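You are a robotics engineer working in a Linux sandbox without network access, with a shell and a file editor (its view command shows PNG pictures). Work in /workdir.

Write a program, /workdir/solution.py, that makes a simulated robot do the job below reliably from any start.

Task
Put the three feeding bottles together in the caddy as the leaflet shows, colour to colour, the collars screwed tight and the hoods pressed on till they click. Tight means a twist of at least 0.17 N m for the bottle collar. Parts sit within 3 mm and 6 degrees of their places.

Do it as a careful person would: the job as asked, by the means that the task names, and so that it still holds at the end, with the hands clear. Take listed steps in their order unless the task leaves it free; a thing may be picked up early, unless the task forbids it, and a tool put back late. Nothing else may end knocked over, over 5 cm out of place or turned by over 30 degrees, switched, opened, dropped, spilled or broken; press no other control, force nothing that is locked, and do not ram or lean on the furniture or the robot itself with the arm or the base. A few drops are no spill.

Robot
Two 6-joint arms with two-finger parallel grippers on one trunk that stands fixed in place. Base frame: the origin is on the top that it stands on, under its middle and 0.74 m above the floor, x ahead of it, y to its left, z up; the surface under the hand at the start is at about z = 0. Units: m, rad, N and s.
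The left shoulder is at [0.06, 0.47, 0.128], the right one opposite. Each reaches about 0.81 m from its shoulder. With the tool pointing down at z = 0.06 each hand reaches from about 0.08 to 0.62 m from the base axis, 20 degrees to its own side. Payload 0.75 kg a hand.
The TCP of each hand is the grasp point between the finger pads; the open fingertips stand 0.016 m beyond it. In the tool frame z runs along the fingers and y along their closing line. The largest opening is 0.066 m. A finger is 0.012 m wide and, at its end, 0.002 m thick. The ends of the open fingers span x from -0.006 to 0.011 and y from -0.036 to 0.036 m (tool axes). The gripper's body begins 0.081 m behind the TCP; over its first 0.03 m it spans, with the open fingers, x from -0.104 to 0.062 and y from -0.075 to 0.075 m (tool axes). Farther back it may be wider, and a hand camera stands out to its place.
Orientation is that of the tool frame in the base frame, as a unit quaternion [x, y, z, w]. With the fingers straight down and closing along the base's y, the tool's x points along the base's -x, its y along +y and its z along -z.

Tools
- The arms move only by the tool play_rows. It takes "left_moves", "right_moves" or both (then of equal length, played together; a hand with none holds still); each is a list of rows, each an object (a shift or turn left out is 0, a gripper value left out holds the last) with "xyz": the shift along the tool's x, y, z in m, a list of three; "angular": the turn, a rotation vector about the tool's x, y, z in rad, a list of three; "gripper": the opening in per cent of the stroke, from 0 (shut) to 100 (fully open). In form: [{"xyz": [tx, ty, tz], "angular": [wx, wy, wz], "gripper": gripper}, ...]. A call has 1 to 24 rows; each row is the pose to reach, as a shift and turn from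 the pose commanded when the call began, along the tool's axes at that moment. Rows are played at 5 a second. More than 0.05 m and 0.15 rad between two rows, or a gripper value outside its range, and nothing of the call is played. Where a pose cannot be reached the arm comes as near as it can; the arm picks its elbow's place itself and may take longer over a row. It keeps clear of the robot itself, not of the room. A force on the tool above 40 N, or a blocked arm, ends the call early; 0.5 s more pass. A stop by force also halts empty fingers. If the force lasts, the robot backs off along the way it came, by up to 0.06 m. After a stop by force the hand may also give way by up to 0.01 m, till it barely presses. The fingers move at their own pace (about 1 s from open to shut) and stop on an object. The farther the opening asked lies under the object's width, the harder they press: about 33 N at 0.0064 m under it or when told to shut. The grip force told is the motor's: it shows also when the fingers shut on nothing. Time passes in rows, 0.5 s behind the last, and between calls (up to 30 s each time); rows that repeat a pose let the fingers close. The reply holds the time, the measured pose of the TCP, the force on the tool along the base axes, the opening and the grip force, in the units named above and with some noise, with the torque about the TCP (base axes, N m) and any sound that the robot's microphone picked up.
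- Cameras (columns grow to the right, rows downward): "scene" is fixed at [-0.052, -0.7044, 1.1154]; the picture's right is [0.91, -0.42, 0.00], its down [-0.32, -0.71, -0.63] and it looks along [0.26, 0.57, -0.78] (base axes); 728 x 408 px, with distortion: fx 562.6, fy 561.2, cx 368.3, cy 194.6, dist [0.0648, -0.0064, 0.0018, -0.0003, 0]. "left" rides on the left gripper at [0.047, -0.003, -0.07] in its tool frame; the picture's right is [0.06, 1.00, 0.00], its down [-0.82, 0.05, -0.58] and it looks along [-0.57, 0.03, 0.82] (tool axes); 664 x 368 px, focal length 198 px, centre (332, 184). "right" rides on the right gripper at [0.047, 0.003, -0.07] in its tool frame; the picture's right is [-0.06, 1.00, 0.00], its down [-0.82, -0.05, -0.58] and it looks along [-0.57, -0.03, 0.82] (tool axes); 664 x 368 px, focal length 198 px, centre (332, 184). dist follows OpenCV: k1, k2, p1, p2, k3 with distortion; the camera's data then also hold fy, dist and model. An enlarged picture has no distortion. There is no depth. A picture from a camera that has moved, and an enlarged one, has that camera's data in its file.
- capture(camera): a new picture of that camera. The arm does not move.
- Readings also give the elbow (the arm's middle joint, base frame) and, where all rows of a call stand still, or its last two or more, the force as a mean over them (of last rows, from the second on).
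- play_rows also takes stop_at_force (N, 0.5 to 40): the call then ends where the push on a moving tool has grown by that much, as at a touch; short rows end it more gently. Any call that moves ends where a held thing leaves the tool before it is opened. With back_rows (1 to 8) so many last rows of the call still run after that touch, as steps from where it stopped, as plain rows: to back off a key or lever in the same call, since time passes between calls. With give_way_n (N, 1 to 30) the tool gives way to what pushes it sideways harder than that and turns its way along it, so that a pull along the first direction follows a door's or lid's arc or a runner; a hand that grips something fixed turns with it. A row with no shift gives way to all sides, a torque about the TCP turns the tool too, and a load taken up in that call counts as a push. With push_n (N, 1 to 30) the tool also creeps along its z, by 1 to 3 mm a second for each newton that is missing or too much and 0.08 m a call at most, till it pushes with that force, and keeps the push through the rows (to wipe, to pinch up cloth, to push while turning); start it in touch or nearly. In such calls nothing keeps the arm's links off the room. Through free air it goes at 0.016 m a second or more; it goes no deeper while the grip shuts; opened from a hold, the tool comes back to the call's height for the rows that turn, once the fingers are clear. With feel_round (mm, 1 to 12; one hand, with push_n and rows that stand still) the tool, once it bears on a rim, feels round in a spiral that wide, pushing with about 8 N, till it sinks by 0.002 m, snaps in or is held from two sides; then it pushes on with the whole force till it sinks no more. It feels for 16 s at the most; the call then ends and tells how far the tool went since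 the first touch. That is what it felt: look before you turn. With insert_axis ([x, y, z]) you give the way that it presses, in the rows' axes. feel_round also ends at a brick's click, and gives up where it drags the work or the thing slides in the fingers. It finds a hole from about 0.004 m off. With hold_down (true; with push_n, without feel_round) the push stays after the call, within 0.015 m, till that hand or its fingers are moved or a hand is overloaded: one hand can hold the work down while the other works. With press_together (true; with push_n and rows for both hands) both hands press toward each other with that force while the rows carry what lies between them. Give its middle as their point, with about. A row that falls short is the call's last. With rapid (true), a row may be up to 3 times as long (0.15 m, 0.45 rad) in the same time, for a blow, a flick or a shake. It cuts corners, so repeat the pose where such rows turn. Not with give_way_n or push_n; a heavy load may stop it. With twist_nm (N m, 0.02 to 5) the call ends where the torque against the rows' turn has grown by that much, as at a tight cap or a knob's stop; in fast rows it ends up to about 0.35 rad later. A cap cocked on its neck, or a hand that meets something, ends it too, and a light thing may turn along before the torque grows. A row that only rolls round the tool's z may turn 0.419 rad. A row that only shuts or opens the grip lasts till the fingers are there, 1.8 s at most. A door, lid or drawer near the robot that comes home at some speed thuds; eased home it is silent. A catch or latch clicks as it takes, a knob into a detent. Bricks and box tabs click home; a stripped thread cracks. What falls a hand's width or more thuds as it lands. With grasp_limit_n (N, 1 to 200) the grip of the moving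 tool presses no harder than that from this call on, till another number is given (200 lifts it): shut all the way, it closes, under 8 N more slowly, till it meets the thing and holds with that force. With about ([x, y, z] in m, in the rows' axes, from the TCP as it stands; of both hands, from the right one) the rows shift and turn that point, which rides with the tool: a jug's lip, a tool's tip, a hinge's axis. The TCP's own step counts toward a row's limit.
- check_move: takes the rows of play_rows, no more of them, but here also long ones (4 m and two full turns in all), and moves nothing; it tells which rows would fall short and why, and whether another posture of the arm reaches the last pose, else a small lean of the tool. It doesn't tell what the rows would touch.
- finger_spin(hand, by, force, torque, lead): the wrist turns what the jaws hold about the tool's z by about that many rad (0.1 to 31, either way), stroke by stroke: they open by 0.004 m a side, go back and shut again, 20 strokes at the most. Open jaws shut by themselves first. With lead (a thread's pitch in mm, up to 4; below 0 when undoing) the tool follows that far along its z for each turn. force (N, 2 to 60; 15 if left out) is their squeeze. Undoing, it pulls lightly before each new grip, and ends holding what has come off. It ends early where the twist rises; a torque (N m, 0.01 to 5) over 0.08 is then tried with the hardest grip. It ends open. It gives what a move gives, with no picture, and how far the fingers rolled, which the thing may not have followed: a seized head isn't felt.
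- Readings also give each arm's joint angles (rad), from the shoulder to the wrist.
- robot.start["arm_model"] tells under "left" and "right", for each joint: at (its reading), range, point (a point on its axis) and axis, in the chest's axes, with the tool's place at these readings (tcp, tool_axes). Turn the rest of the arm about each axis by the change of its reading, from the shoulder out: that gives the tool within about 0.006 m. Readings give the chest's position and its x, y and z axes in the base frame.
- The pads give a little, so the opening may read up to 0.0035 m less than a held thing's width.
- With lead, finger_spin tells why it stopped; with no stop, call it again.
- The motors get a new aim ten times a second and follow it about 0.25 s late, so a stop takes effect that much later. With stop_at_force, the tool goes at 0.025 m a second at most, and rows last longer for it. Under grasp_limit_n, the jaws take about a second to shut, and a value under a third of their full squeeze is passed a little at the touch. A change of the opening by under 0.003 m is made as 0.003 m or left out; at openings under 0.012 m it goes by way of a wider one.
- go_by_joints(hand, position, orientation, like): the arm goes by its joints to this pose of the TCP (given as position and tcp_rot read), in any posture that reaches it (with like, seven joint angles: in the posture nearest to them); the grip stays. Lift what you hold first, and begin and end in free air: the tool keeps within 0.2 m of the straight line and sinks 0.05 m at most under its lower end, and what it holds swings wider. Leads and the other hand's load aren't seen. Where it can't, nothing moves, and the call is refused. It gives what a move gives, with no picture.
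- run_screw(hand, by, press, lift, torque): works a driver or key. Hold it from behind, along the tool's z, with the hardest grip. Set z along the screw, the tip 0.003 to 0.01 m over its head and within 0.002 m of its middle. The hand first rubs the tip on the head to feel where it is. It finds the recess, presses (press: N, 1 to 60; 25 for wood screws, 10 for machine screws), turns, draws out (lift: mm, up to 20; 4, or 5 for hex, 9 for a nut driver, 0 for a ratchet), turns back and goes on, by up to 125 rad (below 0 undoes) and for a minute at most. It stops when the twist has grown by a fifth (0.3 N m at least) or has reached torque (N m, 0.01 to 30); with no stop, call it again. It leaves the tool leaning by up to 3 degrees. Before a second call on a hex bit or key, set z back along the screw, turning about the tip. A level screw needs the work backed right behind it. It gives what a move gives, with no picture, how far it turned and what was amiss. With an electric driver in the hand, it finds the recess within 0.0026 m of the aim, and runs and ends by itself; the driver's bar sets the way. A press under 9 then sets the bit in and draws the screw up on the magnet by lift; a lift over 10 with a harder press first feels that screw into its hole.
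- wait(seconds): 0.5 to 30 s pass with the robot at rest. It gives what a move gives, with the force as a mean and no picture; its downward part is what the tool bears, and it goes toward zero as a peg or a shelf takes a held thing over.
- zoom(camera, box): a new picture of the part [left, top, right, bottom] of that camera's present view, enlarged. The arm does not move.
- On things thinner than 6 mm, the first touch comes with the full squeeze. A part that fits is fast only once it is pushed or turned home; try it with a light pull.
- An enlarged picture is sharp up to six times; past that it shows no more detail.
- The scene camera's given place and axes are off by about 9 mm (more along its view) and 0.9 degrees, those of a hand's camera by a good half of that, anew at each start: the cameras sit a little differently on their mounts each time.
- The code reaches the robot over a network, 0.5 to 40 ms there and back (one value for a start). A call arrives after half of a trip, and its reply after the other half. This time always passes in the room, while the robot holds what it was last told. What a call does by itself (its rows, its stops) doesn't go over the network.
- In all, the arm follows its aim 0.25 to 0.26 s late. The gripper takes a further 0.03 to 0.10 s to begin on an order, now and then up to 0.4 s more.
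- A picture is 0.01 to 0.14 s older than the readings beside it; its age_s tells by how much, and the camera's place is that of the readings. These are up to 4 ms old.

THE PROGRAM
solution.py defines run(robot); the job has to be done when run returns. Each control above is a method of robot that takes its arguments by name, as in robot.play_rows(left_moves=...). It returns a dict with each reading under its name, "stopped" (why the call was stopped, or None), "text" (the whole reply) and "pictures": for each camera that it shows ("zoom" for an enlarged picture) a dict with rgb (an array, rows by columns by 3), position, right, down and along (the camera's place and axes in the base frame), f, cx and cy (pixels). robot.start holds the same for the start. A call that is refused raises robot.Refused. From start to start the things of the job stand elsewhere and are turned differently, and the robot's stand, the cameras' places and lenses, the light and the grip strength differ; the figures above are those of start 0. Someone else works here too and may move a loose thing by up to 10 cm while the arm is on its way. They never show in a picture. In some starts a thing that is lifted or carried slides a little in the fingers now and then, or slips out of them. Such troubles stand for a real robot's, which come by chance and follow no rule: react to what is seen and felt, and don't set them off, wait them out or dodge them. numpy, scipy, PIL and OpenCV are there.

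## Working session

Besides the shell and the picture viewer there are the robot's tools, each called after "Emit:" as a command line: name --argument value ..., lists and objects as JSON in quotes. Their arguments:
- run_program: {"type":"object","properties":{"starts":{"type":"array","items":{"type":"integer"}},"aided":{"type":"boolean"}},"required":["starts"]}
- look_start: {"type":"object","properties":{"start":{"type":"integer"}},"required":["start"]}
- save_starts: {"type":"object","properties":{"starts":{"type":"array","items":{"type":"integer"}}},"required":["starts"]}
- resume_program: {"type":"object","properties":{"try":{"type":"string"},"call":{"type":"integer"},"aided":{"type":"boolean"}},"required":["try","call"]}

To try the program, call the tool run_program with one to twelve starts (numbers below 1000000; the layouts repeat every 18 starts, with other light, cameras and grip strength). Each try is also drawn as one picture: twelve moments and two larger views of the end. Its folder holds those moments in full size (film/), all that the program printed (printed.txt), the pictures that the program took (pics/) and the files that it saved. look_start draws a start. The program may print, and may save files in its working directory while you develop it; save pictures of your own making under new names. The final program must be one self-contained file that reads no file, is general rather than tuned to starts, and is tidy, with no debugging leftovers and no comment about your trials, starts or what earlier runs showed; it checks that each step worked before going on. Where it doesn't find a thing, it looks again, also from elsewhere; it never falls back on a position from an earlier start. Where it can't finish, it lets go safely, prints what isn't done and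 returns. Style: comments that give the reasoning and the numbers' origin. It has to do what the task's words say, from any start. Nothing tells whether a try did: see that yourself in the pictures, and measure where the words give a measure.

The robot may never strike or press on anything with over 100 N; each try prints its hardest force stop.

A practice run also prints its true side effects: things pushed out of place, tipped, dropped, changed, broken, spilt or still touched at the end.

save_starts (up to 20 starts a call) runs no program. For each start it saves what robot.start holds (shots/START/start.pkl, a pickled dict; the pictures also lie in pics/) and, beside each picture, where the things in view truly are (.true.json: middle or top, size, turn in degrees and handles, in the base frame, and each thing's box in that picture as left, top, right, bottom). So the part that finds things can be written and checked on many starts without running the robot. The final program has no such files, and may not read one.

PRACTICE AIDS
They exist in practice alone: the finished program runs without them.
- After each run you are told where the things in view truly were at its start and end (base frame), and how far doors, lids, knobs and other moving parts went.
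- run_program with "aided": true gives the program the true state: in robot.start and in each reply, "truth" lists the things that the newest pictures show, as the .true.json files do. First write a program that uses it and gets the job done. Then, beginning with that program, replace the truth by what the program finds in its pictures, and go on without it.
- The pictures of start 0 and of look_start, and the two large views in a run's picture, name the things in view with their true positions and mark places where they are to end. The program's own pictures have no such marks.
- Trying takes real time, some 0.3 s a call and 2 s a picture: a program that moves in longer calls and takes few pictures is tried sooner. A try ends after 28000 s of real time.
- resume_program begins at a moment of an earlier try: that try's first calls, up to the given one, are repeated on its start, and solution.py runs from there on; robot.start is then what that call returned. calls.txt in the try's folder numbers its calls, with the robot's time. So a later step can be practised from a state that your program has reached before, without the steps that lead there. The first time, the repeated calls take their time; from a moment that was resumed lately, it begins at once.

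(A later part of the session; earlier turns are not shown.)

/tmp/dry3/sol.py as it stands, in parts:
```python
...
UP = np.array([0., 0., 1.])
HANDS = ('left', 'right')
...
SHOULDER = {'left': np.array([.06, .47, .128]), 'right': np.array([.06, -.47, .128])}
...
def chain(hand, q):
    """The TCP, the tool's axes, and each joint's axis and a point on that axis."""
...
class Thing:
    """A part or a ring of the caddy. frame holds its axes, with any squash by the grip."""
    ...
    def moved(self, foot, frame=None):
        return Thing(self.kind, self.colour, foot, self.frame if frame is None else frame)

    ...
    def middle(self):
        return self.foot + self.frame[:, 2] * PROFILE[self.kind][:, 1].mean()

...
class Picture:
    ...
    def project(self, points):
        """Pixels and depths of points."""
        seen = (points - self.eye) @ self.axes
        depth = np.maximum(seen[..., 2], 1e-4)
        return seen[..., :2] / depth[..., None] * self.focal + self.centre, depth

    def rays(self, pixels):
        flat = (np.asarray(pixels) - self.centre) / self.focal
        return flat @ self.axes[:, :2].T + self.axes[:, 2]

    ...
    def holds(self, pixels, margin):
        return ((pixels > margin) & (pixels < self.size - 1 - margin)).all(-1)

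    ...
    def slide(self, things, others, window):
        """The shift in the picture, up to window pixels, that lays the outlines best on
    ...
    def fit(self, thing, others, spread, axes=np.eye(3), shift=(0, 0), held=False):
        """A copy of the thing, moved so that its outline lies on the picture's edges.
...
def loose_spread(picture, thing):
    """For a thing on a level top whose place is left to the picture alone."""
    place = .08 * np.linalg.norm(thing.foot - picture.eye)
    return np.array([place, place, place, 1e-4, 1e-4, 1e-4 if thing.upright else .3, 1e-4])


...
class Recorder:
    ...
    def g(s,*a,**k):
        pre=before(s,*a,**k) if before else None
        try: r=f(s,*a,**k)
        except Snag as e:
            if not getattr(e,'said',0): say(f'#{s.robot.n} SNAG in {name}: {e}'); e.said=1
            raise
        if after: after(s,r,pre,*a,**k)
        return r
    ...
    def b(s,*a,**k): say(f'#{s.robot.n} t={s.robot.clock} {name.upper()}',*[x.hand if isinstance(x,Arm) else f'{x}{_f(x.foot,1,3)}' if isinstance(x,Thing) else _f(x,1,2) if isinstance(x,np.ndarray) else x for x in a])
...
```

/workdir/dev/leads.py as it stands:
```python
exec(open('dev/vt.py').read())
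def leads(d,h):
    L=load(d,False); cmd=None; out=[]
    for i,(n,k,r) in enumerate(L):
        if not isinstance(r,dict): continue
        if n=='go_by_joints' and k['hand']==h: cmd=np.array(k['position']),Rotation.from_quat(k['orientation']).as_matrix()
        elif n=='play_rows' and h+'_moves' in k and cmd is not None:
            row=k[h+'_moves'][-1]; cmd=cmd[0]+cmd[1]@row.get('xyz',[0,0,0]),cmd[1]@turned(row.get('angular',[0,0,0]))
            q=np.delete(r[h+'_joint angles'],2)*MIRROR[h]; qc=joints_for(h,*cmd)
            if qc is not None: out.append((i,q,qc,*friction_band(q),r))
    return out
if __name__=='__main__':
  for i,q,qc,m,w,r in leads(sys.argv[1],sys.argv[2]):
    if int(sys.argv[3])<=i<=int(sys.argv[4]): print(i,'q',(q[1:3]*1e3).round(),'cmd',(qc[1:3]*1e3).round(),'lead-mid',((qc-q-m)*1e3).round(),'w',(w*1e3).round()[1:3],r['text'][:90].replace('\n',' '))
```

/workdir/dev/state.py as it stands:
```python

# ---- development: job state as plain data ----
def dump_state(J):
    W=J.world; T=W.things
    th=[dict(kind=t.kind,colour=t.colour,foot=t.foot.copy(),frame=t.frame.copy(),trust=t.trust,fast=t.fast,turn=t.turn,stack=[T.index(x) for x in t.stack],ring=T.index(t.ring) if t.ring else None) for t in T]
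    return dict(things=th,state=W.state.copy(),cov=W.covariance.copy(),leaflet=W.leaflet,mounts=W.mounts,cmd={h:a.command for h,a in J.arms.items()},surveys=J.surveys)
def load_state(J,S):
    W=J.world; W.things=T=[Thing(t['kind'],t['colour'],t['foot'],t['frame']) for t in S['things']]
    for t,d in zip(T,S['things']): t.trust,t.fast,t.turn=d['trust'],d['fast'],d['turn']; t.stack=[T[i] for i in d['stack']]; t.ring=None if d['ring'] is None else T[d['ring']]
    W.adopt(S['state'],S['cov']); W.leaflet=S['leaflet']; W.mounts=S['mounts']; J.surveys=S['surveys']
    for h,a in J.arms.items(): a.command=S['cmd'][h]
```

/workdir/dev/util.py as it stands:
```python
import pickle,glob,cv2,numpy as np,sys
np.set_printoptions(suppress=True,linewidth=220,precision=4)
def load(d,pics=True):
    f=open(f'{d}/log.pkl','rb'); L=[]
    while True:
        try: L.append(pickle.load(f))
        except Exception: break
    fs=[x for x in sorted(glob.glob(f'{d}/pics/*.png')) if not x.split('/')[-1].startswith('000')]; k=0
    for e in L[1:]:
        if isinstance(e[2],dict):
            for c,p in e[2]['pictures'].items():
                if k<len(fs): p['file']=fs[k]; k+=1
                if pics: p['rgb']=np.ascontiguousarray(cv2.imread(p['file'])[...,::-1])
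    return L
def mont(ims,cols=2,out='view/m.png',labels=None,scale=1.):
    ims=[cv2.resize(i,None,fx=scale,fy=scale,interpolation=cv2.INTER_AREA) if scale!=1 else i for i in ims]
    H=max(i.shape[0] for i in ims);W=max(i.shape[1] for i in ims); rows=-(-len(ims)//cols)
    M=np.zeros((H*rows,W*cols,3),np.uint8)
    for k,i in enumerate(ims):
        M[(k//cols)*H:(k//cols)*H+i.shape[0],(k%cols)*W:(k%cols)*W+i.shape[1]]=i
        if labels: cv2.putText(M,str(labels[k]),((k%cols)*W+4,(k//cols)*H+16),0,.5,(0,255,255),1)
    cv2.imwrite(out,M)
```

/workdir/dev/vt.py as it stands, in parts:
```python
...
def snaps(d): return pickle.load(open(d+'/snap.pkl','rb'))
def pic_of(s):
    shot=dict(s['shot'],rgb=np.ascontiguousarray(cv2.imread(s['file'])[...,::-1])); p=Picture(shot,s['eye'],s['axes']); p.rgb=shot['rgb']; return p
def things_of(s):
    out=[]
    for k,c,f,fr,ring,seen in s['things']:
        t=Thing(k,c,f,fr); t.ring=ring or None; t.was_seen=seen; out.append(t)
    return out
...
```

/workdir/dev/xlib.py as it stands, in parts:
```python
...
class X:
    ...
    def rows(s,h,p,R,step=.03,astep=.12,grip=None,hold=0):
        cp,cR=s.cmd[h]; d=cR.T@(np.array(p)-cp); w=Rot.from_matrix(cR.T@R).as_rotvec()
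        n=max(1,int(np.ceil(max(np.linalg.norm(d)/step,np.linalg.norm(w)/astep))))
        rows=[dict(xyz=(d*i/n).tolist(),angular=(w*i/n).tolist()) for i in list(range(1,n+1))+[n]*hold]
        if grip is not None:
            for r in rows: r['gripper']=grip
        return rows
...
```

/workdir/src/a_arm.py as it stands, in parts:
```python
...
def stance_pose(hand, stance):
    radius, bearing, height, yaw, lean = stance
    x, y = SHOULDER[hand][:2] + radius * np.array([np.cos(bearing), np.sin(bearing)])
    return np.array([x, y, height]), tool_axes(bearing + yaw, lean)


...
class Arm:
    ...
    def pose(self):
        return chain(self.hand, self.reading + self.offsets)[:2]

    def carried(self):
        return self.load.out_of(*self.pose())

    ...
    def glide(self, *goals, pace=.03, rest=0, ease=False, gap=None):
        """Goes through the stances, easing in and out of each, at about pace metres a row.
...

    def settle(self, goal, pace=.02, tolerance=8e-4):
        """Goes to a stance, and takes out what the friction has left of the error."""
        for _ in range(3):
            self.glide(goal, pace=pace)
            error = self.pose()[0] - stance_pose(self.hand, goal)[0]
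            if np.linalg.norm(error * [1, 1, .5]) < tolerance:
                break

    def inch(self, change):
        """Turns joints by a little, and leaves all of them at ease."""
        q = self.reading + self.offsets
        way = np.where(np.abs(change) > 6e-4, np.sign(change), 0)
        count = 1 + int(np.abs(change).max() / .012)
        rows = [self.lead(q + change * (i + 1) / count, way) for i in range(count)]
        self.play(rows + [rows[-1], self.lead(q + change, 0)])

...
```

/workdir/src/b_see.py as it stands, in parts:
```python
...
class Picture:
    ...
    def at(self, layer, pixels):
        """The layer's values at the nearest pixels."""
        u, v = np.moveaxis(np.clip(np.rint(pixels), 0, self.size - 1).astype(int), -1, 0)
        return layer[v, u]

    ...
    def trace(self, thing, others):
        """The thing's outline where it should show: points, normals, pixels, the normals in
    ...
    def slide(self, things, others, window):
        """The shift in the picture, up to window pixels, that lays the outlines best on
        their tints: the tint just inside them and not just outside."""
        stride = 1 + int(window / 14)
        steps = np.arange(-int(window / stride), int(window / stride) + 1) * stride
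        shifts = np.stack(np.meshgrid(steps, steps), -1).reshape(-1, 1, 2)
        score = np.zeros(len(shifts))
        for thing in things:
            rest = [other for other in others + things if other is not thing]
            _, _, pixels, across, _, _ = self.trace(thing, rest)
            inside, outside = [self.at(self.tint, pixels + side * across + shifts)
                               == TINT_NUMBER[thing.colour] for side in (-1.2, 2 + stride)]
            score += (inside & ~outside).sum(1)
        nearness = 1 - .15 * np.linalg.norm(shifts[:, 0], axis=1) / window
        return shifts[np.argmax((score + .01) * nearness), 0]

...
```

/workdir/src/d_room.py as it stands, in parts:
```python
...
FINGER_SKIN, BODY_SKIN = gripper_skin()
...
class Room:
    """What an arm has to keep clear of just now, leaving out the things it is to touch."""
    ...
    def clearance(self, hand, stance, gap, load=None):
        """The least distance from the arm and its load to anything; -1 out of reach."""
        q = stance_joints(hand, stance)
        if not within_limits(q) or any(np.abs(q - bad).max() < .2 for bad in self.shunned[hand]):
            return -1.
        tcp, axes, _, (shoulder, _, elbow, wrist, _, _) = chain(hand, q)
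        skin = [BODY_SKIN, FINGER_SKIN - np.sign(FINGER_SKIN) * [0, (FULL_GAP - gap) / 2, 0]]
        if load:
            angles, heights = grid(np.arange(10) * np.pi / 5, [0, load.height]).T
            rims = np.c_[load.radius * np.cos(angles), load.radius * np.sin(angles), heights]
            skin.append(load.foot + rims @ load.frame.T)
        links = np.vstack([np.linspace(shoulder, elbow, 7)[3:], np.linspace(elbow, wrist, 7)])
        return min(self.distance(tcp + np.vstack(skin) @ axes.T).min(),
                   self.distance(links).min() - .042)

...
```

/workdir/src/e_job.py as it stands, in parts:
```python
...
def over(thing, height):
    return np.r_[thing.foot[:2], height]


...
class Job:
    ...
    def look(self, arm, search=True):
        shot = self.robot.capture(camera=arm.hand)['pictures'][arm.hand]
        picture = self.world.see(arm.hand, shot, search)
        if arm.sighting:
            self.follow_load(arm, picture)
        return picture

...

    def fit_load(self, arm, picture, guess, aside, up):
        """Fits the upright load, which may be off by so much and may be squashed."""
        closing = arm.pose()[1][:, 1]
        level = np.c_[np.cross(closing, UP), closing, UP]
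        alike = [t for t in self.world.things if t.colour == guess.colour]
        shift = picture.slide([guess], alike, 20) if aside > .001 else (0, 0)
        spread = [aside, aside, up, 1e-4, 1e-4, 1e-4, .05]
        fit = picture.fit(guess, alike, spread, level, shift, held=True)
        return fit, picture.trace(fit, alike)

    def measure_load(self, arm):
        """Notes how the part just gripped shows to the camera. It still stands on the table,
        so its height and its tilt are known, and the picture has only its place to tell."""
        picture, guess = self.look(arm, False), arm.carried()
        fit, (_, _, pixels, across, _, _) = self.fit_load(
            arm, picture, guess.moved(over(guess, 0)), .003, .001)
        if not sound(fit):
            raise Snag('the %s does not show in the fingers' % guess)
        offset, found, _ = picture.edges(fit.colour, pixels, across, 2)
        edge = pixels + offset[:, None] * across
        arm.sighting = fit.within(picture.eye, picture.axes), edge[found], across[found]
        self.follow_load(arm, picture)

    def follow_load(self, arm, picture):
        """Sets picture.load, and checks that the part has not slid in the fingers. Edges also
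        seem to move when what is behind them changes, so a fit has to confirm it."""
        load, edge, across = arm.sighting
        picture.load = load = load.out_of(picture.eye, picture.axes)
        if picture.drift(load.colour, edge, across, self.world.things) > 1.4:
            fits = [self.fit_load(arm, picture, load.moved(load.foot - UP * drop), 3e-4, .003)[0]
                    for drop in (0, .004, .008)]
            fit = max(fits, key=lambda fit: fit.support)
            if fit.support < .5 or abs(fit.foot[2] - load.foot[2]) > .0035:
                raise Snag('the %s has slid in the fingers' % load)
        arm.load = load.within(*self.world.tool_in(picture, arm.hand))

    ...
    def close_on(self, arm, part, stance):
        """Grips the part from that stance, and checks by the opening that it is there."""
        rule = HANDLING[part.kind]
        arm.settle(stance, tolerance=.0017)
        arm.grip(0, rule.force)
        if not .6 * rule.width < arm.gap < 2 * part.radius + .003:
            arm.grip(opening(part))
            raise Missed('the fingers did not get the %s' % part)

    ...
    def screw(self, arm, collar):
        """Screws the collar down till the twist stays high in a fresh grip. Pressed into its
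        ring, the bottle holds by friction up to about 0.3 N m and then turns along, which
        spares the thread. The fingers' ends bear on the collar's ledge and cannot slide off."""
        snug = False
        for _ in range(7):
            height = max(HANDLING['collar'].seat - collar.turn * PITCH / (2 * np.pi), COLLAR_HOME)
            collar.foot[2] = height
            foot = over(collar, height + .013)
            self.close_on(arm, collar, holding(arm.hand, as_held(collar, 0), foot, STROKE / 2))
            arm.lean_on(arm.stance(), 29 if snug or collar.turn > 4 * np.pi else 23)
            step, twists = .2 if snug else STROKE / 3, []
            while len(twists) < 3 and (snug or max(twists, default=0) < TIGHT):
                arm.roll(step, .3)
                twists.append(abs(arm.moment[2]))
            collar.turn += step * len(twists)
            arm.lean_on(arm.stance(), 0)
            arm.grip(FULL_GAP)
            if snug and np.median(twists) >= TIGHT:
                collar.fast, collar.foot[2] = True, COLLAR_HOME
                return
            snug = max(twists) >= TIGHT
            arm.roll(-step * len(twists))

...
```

View /workdir/view/m.png

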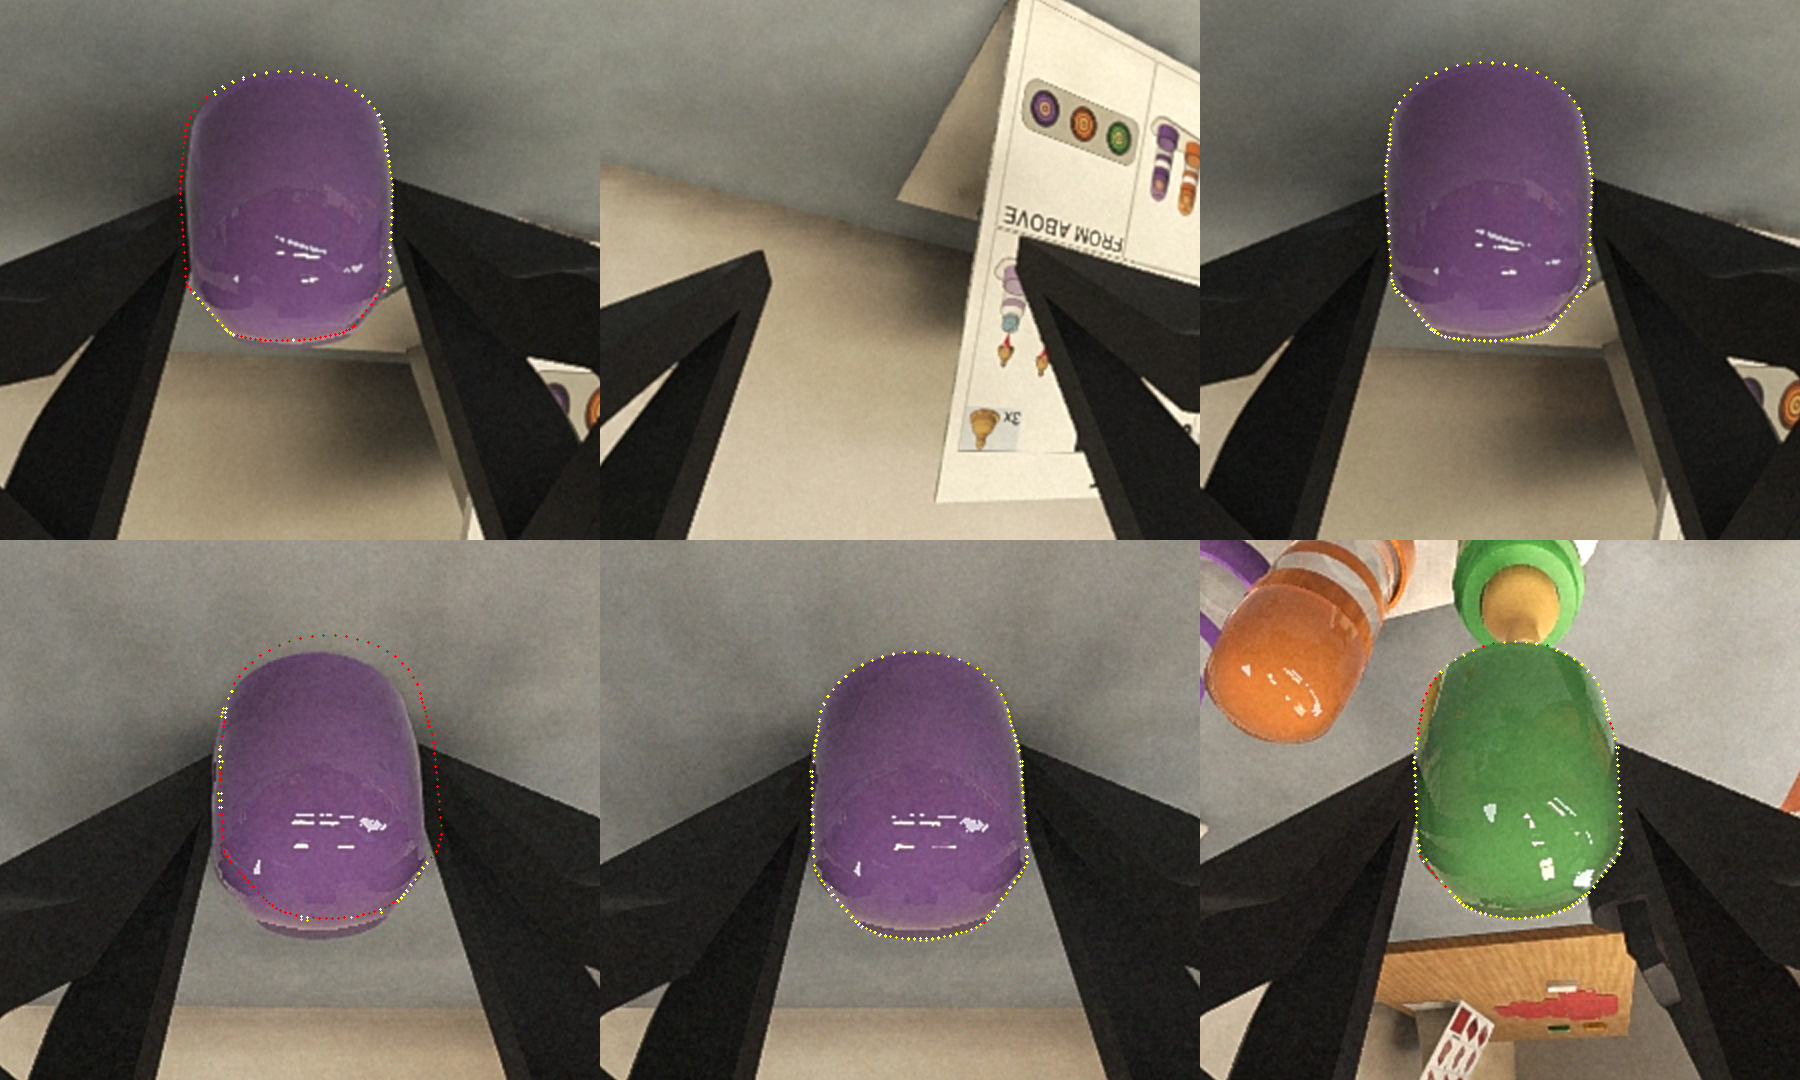

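```bash
cd /workdir; (python dev/snap.py runs/021_start{38,39,40,41,43} > /tmp/s1.log 2>&1 &); (python dev/snap.py runs/021_start{44,45,46,47,48} > /tmp/s2.log 2>&1 &); cat > /tmp/d5.py <<'E'
exec(open('dev/leads.py').read().split("if __name__")[0])
for d in sorted(glob.glob('runs/02[01]_start*')):
  for h in HANDS:
    L=leads(d,h)
    for i,q,qc,m,w,r in L:
        if 'out of reach' in r['text']:
            t=r['text']; j=t.index('out of reach'); print(d[5:],h,i,q.round(2),qc.round(2),t[max(j-100,0):j+200].replace('\n',' '))
    ok=[(q[2],q) for i,q,qc,m,w,r in L if 'out of reach' not in r['text']]
    if ok and max(o[0] for o in ok)>2.6: print('   max elbow ok',d[5:],h,max(ok,key=lambda o:o[0])[1].round(2))
E
python /tmp/d5.py
```

```text
   max elbow ok 020_start31 left [ 0.12 -0.3   2.62 -0.12  0.62  0.  ]
   max elbow ok 020_start32 right [-1.59 -0.63  2.62 -0.08  0.89  0.4 ]
   max elbow ok 020_start33 left [ 0.05 -0.69  2.7  -0.    0.92 -0.02]
   max elbow ok 020_start33 right [ 1.12 -0.36  2.71  0.06  0.52 -0.  ]
   max elbow ok 020_start34 right [ 0.82  0.1   2.62 -1.34  0.91  2.58]
   max elbow ok 020_start35 left [-0.37 -0.56  2.63  0.02  0.82 -0.03]
020_start37 left 152 [-1.6  -0.41  2.55  0.34  1.36 -2.52] [-1.6  -0.23  2.65  0.38  1.1  -2.62] gles: [1.604, -0.408, 0.0, 2.546, -0.339, 1.361, 2.52] left_elbow: [0.062, 0.5339, 0.427] left hand out of reach, approached as far as the arm can: row 2 (row 2: the arm would meet the robot's body; short by 0.008 m and 0.0 rad) right_position: [0.3359, -0.5664, 0.2705] right_tcp_rot: [0.158, 0.987,
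   max elbow ok 021_start38 left [-0.2  -0.49  2.74 -0.05  0.77  0.02]
   max elbow ok 021_start40 left [-1.05 -0.67  2.68  0.03  1.02  0.04]
   max elbow ok 021_start40 right [ 0.95 -0.25  2.67 -0.04  0.37  0.03]
   max elbow ok 021_start41 left [-1.14 -0.34  2.66  0.    0.57 -0.06]
   max elbow ok 021_start42 right [ 0.87 -0.31  2.69 -0.01  0.54  0.05]
   max elbow ok 021_start43 right [ 1.   -0.3   2.76 -0.64  0.23  0.96]
021_start44 left 133 [-0.47 -0.58  2.61  0.21  1.16 -1.83] [-0.48 -0.43  2.72  0.27  0.91 -1.94] es: [0.469, -0.581, 0.0, 2.611, -0.209, 1.159, 1.833] left_elbow: [-0.042, 0.5221, 0.411] left hand out of reach, approached as far as the arm can: row 2 (row 2: the arm would meet the robot's body; short by 0.004 m and 0.0 rad) right_position: [0.3493, -0.5618, 0.2746] right_tcp_rot: [0.146, 0.989,
021_start44 left 143 [ 0.16 -0.52  2.66 -0.33  1.05  1.85] [ 0.17 -0.43  2.72 -0.37  0.91  1.91] : [-0.162, -0.524, 0.0, 2.665, 0.33, 1.054, -1.854] left_elbow: [-0.0371, 0.4539, 0.4179] left hand out of reach, approached as far as the arm can: row 4 (row 4: the arm would meet the robot's body; short by 0.021 m and 0.0 rad) right_position: [0.3495, -0.5616, 0.2748] right_tcp_rot: [0.146, 0.989,
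   max elbow ok 021_start44 left [-0.15 -0.56  2.77 -0.05  0.8  -0.  ]
   max elbow ok 021_start46 left [-0.3  -0.69  2.68 -0.02  1.07 -0.01]
   max elbow ok 021_start46 right [ 1.05 -0.23  2.62 -0.03  0.52  0.03]
   max elbow ok 021_start47 right [ 0.7  -0.23  2.62 -0.05  0.52  0.09]
   max elbow ok 021_start49 left [ 0.12 -0.3   2.62 -0.11  0.62 -0.  ]
```

```bash
cd /workdir; cat > /tmp/d5.py <<'E'
exec(open('dev/leads.py').read().split("if __name__")[0])
R=Room.__new__(Room); R.leaflet=np.array([3,0,0,.3]); rows=[]
for d in sorted(glob.glob('runs/0[12][019]_start*')):
  for h in HANDS:
    try: L=leads(d,h)
    except Exception: continue
    for i,q,qc,m,w,r in L:
        bad='out of reach' in r['text']
        for tag,qq in ((('cmd',qc),('got',q)) if bad else (('ok',qc),)):
            tcp,ax,_,piv=chain(h,qq)
            if np.linalg.norm((tcp-SHOULDER[h])[:2])>.23: continue
            o=[]
            for skin in (FINGER_SKIN,BODY_SKIN):
                P=tcp+skin@ax.T; rad=np.linalg.norm((P-SHOULDER[h])[:,:2],axis=1); k=np.argmin(rad+np.maximum(P[:,2]-.17,0)); o+=[rad[k],P[k,2]]
            rows.append((o[2],tag,d[5:],h,i,np.round(o,3),round(np.linalg.norm((piv[3]-SHOULDER[h])),3),tcp[2].round(3)))
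rows.sort(key=lambda r:r[0])
for r in [r for r in rows if r[1]!='ok']+[r for r in rows if r[1]=='ok'][:14]: print(*r[1:])
E
python /tmp/d5.py
```

```text
cmd 020_start37 left 152 [0.084 0.101 0.075 0.118] 0.204 0.032
got 020_start37 left 152 [0.085 0.158 0.077 0.175] 0.234 0.088
got 021_start44 left 133 [0.091 0.157 0.077 0.165] 0.215 0.083
cmd 021_start44 left 133 [0.092 0.106 0.077 0.147] 0.184 0.032
got 021_start44 left 143 [0.095 0.126 0.079 0.138] 0.2 0.064
cmd 021_start44 left 143 [0.096 0.098 0.08  0.143] 0.185 0.036
ok 020_start31 left 206 [0.08  0.282 0.033 0.379] 0.388 0.298
ok 019_start28 left 286 [0.083 0.286 0.035 0.381] 0.391 0.302
ok 020_start30 left 342 [0.085 0.284 0.037 0.38 ] 0.389 0.299
ok 020_start30 left 146 [0.085 0.283 0.037 0.378] 0.388 0.298
ok 020_start36 left 355 [0.088 0.284 0.038 0.379] 0.389 0.301
ok 020_start36 left 167 [0.088 0.284 0.038 0.379] 0.39 0.301
ok 020_start33 left 172 [0.088 0.282 0.038 0.377] 0.388 0.299
ok 020_start33 left 353 [0.088 0.282 0.038 0.377] 0.388 0.299
ok 020_start35 right 221 [0.088 0.282 0.039 0.378] 0.388 0.299
ok 020_start33 right 187 [0.094 0.281 0.041 0.374] 0.387 0.299
ok 020_start35 left 206 [0.095 0.286 0.041 0.379] 0.391 0.304
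ok 020_start33 right 368 [0.095 0.281 0.042 0.375] 0.388 0.3
ok 020_start31 right 221 [0.092 0.286 0.042 0.38 ] 0.39 0.302
ok 020_start36 right 182 [0.095 0.284 0.042 0.378] 0.39 0.302
```

```bash
cd /workdir; sed -i "s/if np.linalg.norm((tcp-SHOULDER\[h\])\[:2\])>.23: continue/if np.linalg.norm((tcp-SHOULDER[h])[:2])>.23 or tcp[2]>.12: continue/" /tmp/d5.py; python /tmp/d5.py | tail -14; cat /tmp/s1.log /tmp/s2.log
```

```text
ok 020_start37 left 153 [0.084 0.101 0.075 0.118] 0.204 0.032
ok 020_start37 left 154 [0.084 0.101 0.075 0.118] 0.204 0.032
ok 020_start37 left 150 [0.085 0.172 0.077 0.189] 0.242 0.102
ok 019_start28 left 86 [0.108 0.147 0.077 0.151] 0.196 0.076
ok 021_start44 left 152 [0.114 0.103 0.078 0.17 ] 0.168 0.034
ok 021_start46 left 83 [0.109 0.146 0.078 0.151] 0.196 0.075
ok 021_start44 left 135 [0.093 0.158 0.078 0.166] 0.217 0.084
ok 021_start44 left 131 [0.093 0.163 0.078 0.179] 0.23 0.102
ok 021_start46 left 84 [0.109 0.149 0.079 0.154] 0.198 0.079
ok 019_start26 left 145 [0.115 0.102 0.079 0.17 ] 0.169 0.033
ok 021_start44 left 153 [0.116 0.106 0.079 0.172] 0.171 0.038
ok 019_start28 left 87 [0.109 0.15  0.079 0.154] 0.199 0.079
ok 021_start44 left 145 [0.097 0.127 0.08  0.14 ] 0.202 0.066
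ok 019_start19 left 145 [0.11  0.108 0.081 0.114] 0.176 0.034
```

```bash
cd /workdir; cat > dev/t_meas.py <<'E'
exec(open('dev/vt.py').read())
import collections
res=collections.defaultdict(list)
for d in sorted(glob.glob('runs/021_start*')):
    try: S=snaps(d)
    except Exception: continue
    for s in S:
        if s['load'] and s['sighting'] is None and s['load'][2][2]<.01:
            p=pic_of(s); g=Thing(*s['load']); g=g.moved(over(g,0))
            closing=s['tool'][1][:,1]; level=np.c_[np.cross(closing,UP),closing,UP]; alike=[t for t in things_of(s) if t.colour==g.colour]
            F=lambda g,sh:p.fit(g,alike,[.003,.003,.001,1e-4,1e-4,1e-4,.05],level,sh,held=True)
            a=F(g,p.slide([g],alike,20)); b=F(g,(0,0)); t=p.tint; p.tint=p.faint; c=F(g,p.slide([g],alike,20)); p.tint=t
            res[g.kind].append((a.support,b.support,c.support))
            if min(a.support,c.support)<.85: print(d[-2:],s['n'],g,np.round([a.support,b.support,c.support],2),((a.foot-c.foot)*1e3).round(1))
for k,v in res.items(): v=np.array(v); print(k,len(v),'min',v.min(0).round(2),'mean',v.mean(0).round(3),'best of all min',v.max(1).min().round(2))
E
sleep 420; ls runs/021*/snap.pkl | wc -l; python dev/t_meas.py
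```

```text
12
39 414 purple hood [0.7  0.99 0.99] [ 1.   0.6 -2.2]
40 444 green hood [0.71 0.98 0.98] [0.8 0.  0.2]
41 413 purple hood [0.76 0.94 0.94] [ 1.3 -1.1 -3.5]
42 440 purple hood [0.58 1.   1.  ] [ 1.8  0.1 -2.1]
44 438 purple hood [0.81 0.96 0.96] [ 1.3  1.2 -3.7]
46 447 purple hood [0.69 0.98 0.98] [ 1.3  1.1 -3.7]
47 451 purple hood [0.71 0.98 0.98] [ 0.8  0.3 -2.4]
48 433 purple hood [0.75 0.99 0.99] [ 0.5 -0.5  0.3]
49 425 purple hood [0.   0.99 0.99] [-2.1  2.4 -3.5]
bottle 37 min [0.98 0.98 0.98] mean [0.998 0.998 0.998] best of all min 0.98
vent 36 min [0.96 0.96 0.96] mean [0.991 0.991 0.991] best of all min 0.96
teat 36 min [0.93 0.93 0.93] mean [0.988 0.988 0.988] best of all min 0.93
collar 40 min [0.93 0.86 0.93] mean [0.985 0.983 0.985] best of all min 0.93
hood 47 min [0.   0.88 0.88] mean [0.906 0.974 0.974] best of all min 0.88
```

```bash
cd /workdir; cat > dev/t_slide.py <<'E'
exec(open('dev/vt.py').read())
import collections
res=collections.defaultdict(list); rng=np.random.default_rng(0)
for d in sorted(glob.glob('runs/021_start*')):
    for s in snaps(d)[3::5]:
        if s['load']: continue
        p=pic_of(s); T=things_of(s); tint=p.tint
        for t in T:
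            px,dep=p.project(t.middle())
            if t.ring or not t.upright or not p.holds(px,10) or dep<.03: continue
            oth=[o for o in T if o is not t]; f0=p.fit(t,oth,loose_spread(p,t))
            if f0.shown<.6 or f0.support<.7: continue
            g=t.moved(t.foot+(p.rays(px+rng.uniform(-7,7,2))-p.rays(px))*dep); o=[]
            for layer in (tint,p.faint):
                p.tint=layer; sh=p.slide([g],oth,12); p.tint=tint
                f=p.fit(g,oth,loose_spread(p,g),shift=sh); o.append(f.support>f0.support-.1)
            res[t.kind,'near' if dep<.17 else 'mid' if dep<.4 else 'far'].append(o)
for k,v in sorted(res.items()): print(k,len(v),np.mean(v,0).round(3))
E
timeout 550 python dev/t_slide.py
```

```text
('bottle', 'far') 11 [1. 1.]
('bottle', 'mid') 28 [0.929 1.   ]
('bottle', 'near') 8 [1. 1.]
('collar', 'far') 44 [1. 1.]
('collar', 'mid') 101 [1. 1.]
('collar', 'near') 11 [1. 1.]
('hood', 'far') 52 [1. 1.]
('hood', 'mid') 115 [1. 1.]
('hood', 'near') 14 [1. 1.]
('ring', 'far') 11 [1. 1.]
('ring', 'mid') 52 [1. 1.]
('ring', 'near') 4 [1. 1.]
('teat', 'far') 31 [1. 1.]
('teat', 'mid') 83 [1. 1.]
('teat', 'near') 12 [1. 1.]
('vent', 'far') 22 [1. 1.]
('vent', 'mid') 40 [1. 1.]
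('vent', 'near') 12 [1. 1.]
```

```bash
cd /workdir; python - <<'E'
p='src/b_see.py'; s=open(p).read()
s=s.replace("inside, outside = [self.at(self.tint, pixels + side * across + shifts)","inside, outside = [self.at(self.faint, pixels + side * across + shifts)")
open(p,'w').write(s)
p='src/e_job.py'; s=open(p).read()
old=s[s.index("    def fit_load("):s.index("    def measure_load(")]
new='''    def fit_load(self, arm, picture, guesses, aside, up):
        """The best fit of the upright load, which may be off by so much and may be squashed."""
        closing = arm.pose()[1][:, 1]
        level = np.c_[np.cross(closing, UP), closing, UP]
        spread = [aside, aside, up, 1e-4, 1e-4, 1e-4, .05]
        alike = [t for t in self.world.things if t.colour == arm.load.colour]
        fit = max((picture.fit(guess, alike, spread, level, shift, held=True)
                   for guess, shift in guesses), key=lambda fit: fit.support)
        return fit, picture.trace(fit, alike)

'''
s=s.replace(old,new)
s=s.replace('''        picture, guess = self.look(arm, False), arm.carried()
        fit, (_, _, pixels, across, _, _) = self.fit_load(
            arm, picture, guess.moved(over(guess, 0)), .003, .001)
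''','''        picture, guess = self.look(arm, False), arm.carried()
        guess.foot[2] = 0
        guesses = [(guess, (0, 0)), (guess, picture.slide([guess], [], 20))]
        fit, (_, _, pixels, across, _, _) = self.fit_load(arm, picture, guesses, .003, .001)
''')
s=s.replace('''            fits = [self.fit_load(arm, picture, load.moved(load.foot - UP * drop), 3e-4, .003)[0]
                    for drop in (0, .004, .008)]
            fit = max(fits, key=lambda fit: fit.support)
''','''            guesses = [(load.moved(load.foot - UP * drop), (0, 0)) for drop in (0, .004, .008)]
            fit = self.fit_load(arm, picture, guesses, 3e-4, .003)[0]
''')
s=s.replace("arm.settle(stance, tolerance=.0017)","arm.settle(stance)")
s=s.replace("29 if snug or collar.turn > 4 * np.pi else 23","26 if snug or collar.turn > 4 * np.pi else 23")
open(p,'w').write(s)
p='src/a_arm.py'; s=open(p).read()
old=s[s.index("    def settle("):s.index("    def inch(")]
new='''    def settle(self, goal):
        """Goes to a stance, and takes out what the friction has left of the error."""
        tcp, axes = stance_pose(self.hand, goal)
        for _ in range(3):
            place, turn = self.pose()
            if np.linalg.norm((place - tcp) * [1, 1, .5]) > .0017 or np.ptp(turn - axes) > .1:
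                self.glide(goal, pace=.02)

'''
s=s.replace(old,new); open(p,'w').write(s)
E
grep -n "settle(" src/*.py; dev/mk.sh; grep -l "left the tool" runs/0[01]*_start*/log.txt; dev/sum.sh 019 3 | cut -c1-150
```

```text
src/a_arm.py:241:    def settle(self, goal):
src/e_job.py:305:        arm.settle(stance)
 1688 total
runs/019_start28/log.txt
== 019_start18 END 484 calls 817.6 s; real 2517 cpu 104 surveys 1 setdowns 2 snaps 3
#416 SNAG in take: the green hood is not where it stood
== 019_start19 END 509 calls 832.9 s; real 2537 cpu 116 surveys 1 setdowns 2 snaps 3
== 019_start20 END 472 calls 775.4 s; real 2386 cpu 91 surveys 1 setdowns 0 snaps 3
#162 SNAG in take: the fingers did not get the teat
== 019_start21 END 523 calls 877.5 s; real 2679 cpu 113 surveys 2 setdowns 2 snaps 3
#139 SNAG in take: the fingers did not get the vent
== 019_start22 END 695 calls 1160.8 s; real 3369 cpu 189 surveys 7 setdowns 2 snaps 2
#448 WATCH tipped {'name': 'bottle hood', 'centre': [0.297, 0.259, 0.148], 'size': [0.052, 0.052, 0.049], 'yaw': 15.0, 'tilt': 22, 'foot_top_z': [0.11
#451 WATCH tipped {'name': 'bottle hood', 'centre': [0.294, 0.259, 0.147], 'size': [0.052, 0.052, 0.049], 'yaw': 15.0, 'tilt': 24, 'foot_top_z': [0.11
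#455 SNAG in leave: the green hood has come off its bottle
== 019_start23 END 457 calls 744.8 s; real 2378 cpu 91 surveys 1 setdowns 0 snaps 3
#119 SNAG in take: the fingers did not get the vent
== 019_start24 END 458 calls 737.9 s; real 2291 cpu 94 surveys 1 setdowns 0 snaps 3
== 019_start25 END 503 calls 847.5 s; real 2465 cpu 112 surveys 2 setdowns 1 snaps 3
#133 SNAG in take: the fingers did not get the vent
== 019_start26 END 394 calls 604.6 s; real 1963 cpu 117 surveys 1 setdowns 57 snaps 0
#165 SNAG in measure_load: the teat does not show in the fingers
#186 SNAG in leave: the teat has come off its bottle
#219 WATCH tipped {'name': 'bottle teat', 'centre': [0.307, 0.006, 0.167], 'size': [0.037, 0.037, 0.038], 'yaw': -137.0, 'tilt': 46, 'foot_top_z': [0.
== 019_start27 END 491 calls 815.2 s; real 2529 cpu 104 surveys 1 setdowns 2 snaps 3
#190 SNAG in take: something is in the way to the teat
== 019_start28 END 625 calls 1026.2 s; real 2850 cpu 183 surveys 7 setdowns 1 snaps 2
#213 WATCH tipped {'name': 'bottle teat', 'centre': [0.461, -0.095, 0.011], 'size': [0.037, 0.037, 0.038], 'yaw': 21.0, 'tilt': 112, 'foot_top_z': [-0
#213 play_rows t=340.8 stopped=stopped in row 14 (right hand): the held thing left the tool; the commanded pose is now the measured one heard=thud
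#213 SNAG in put: the move was stopped: stopped in row 14 (right hand): the held thing left the tool; the commanded pose is now the measured one
== 019_start29 END 526 calls 837.8 s; real 2616 cpu 112 surveys 2 setdowns 0 snaps 3
#119 SNAG in take: the fingers did not get the vent
```

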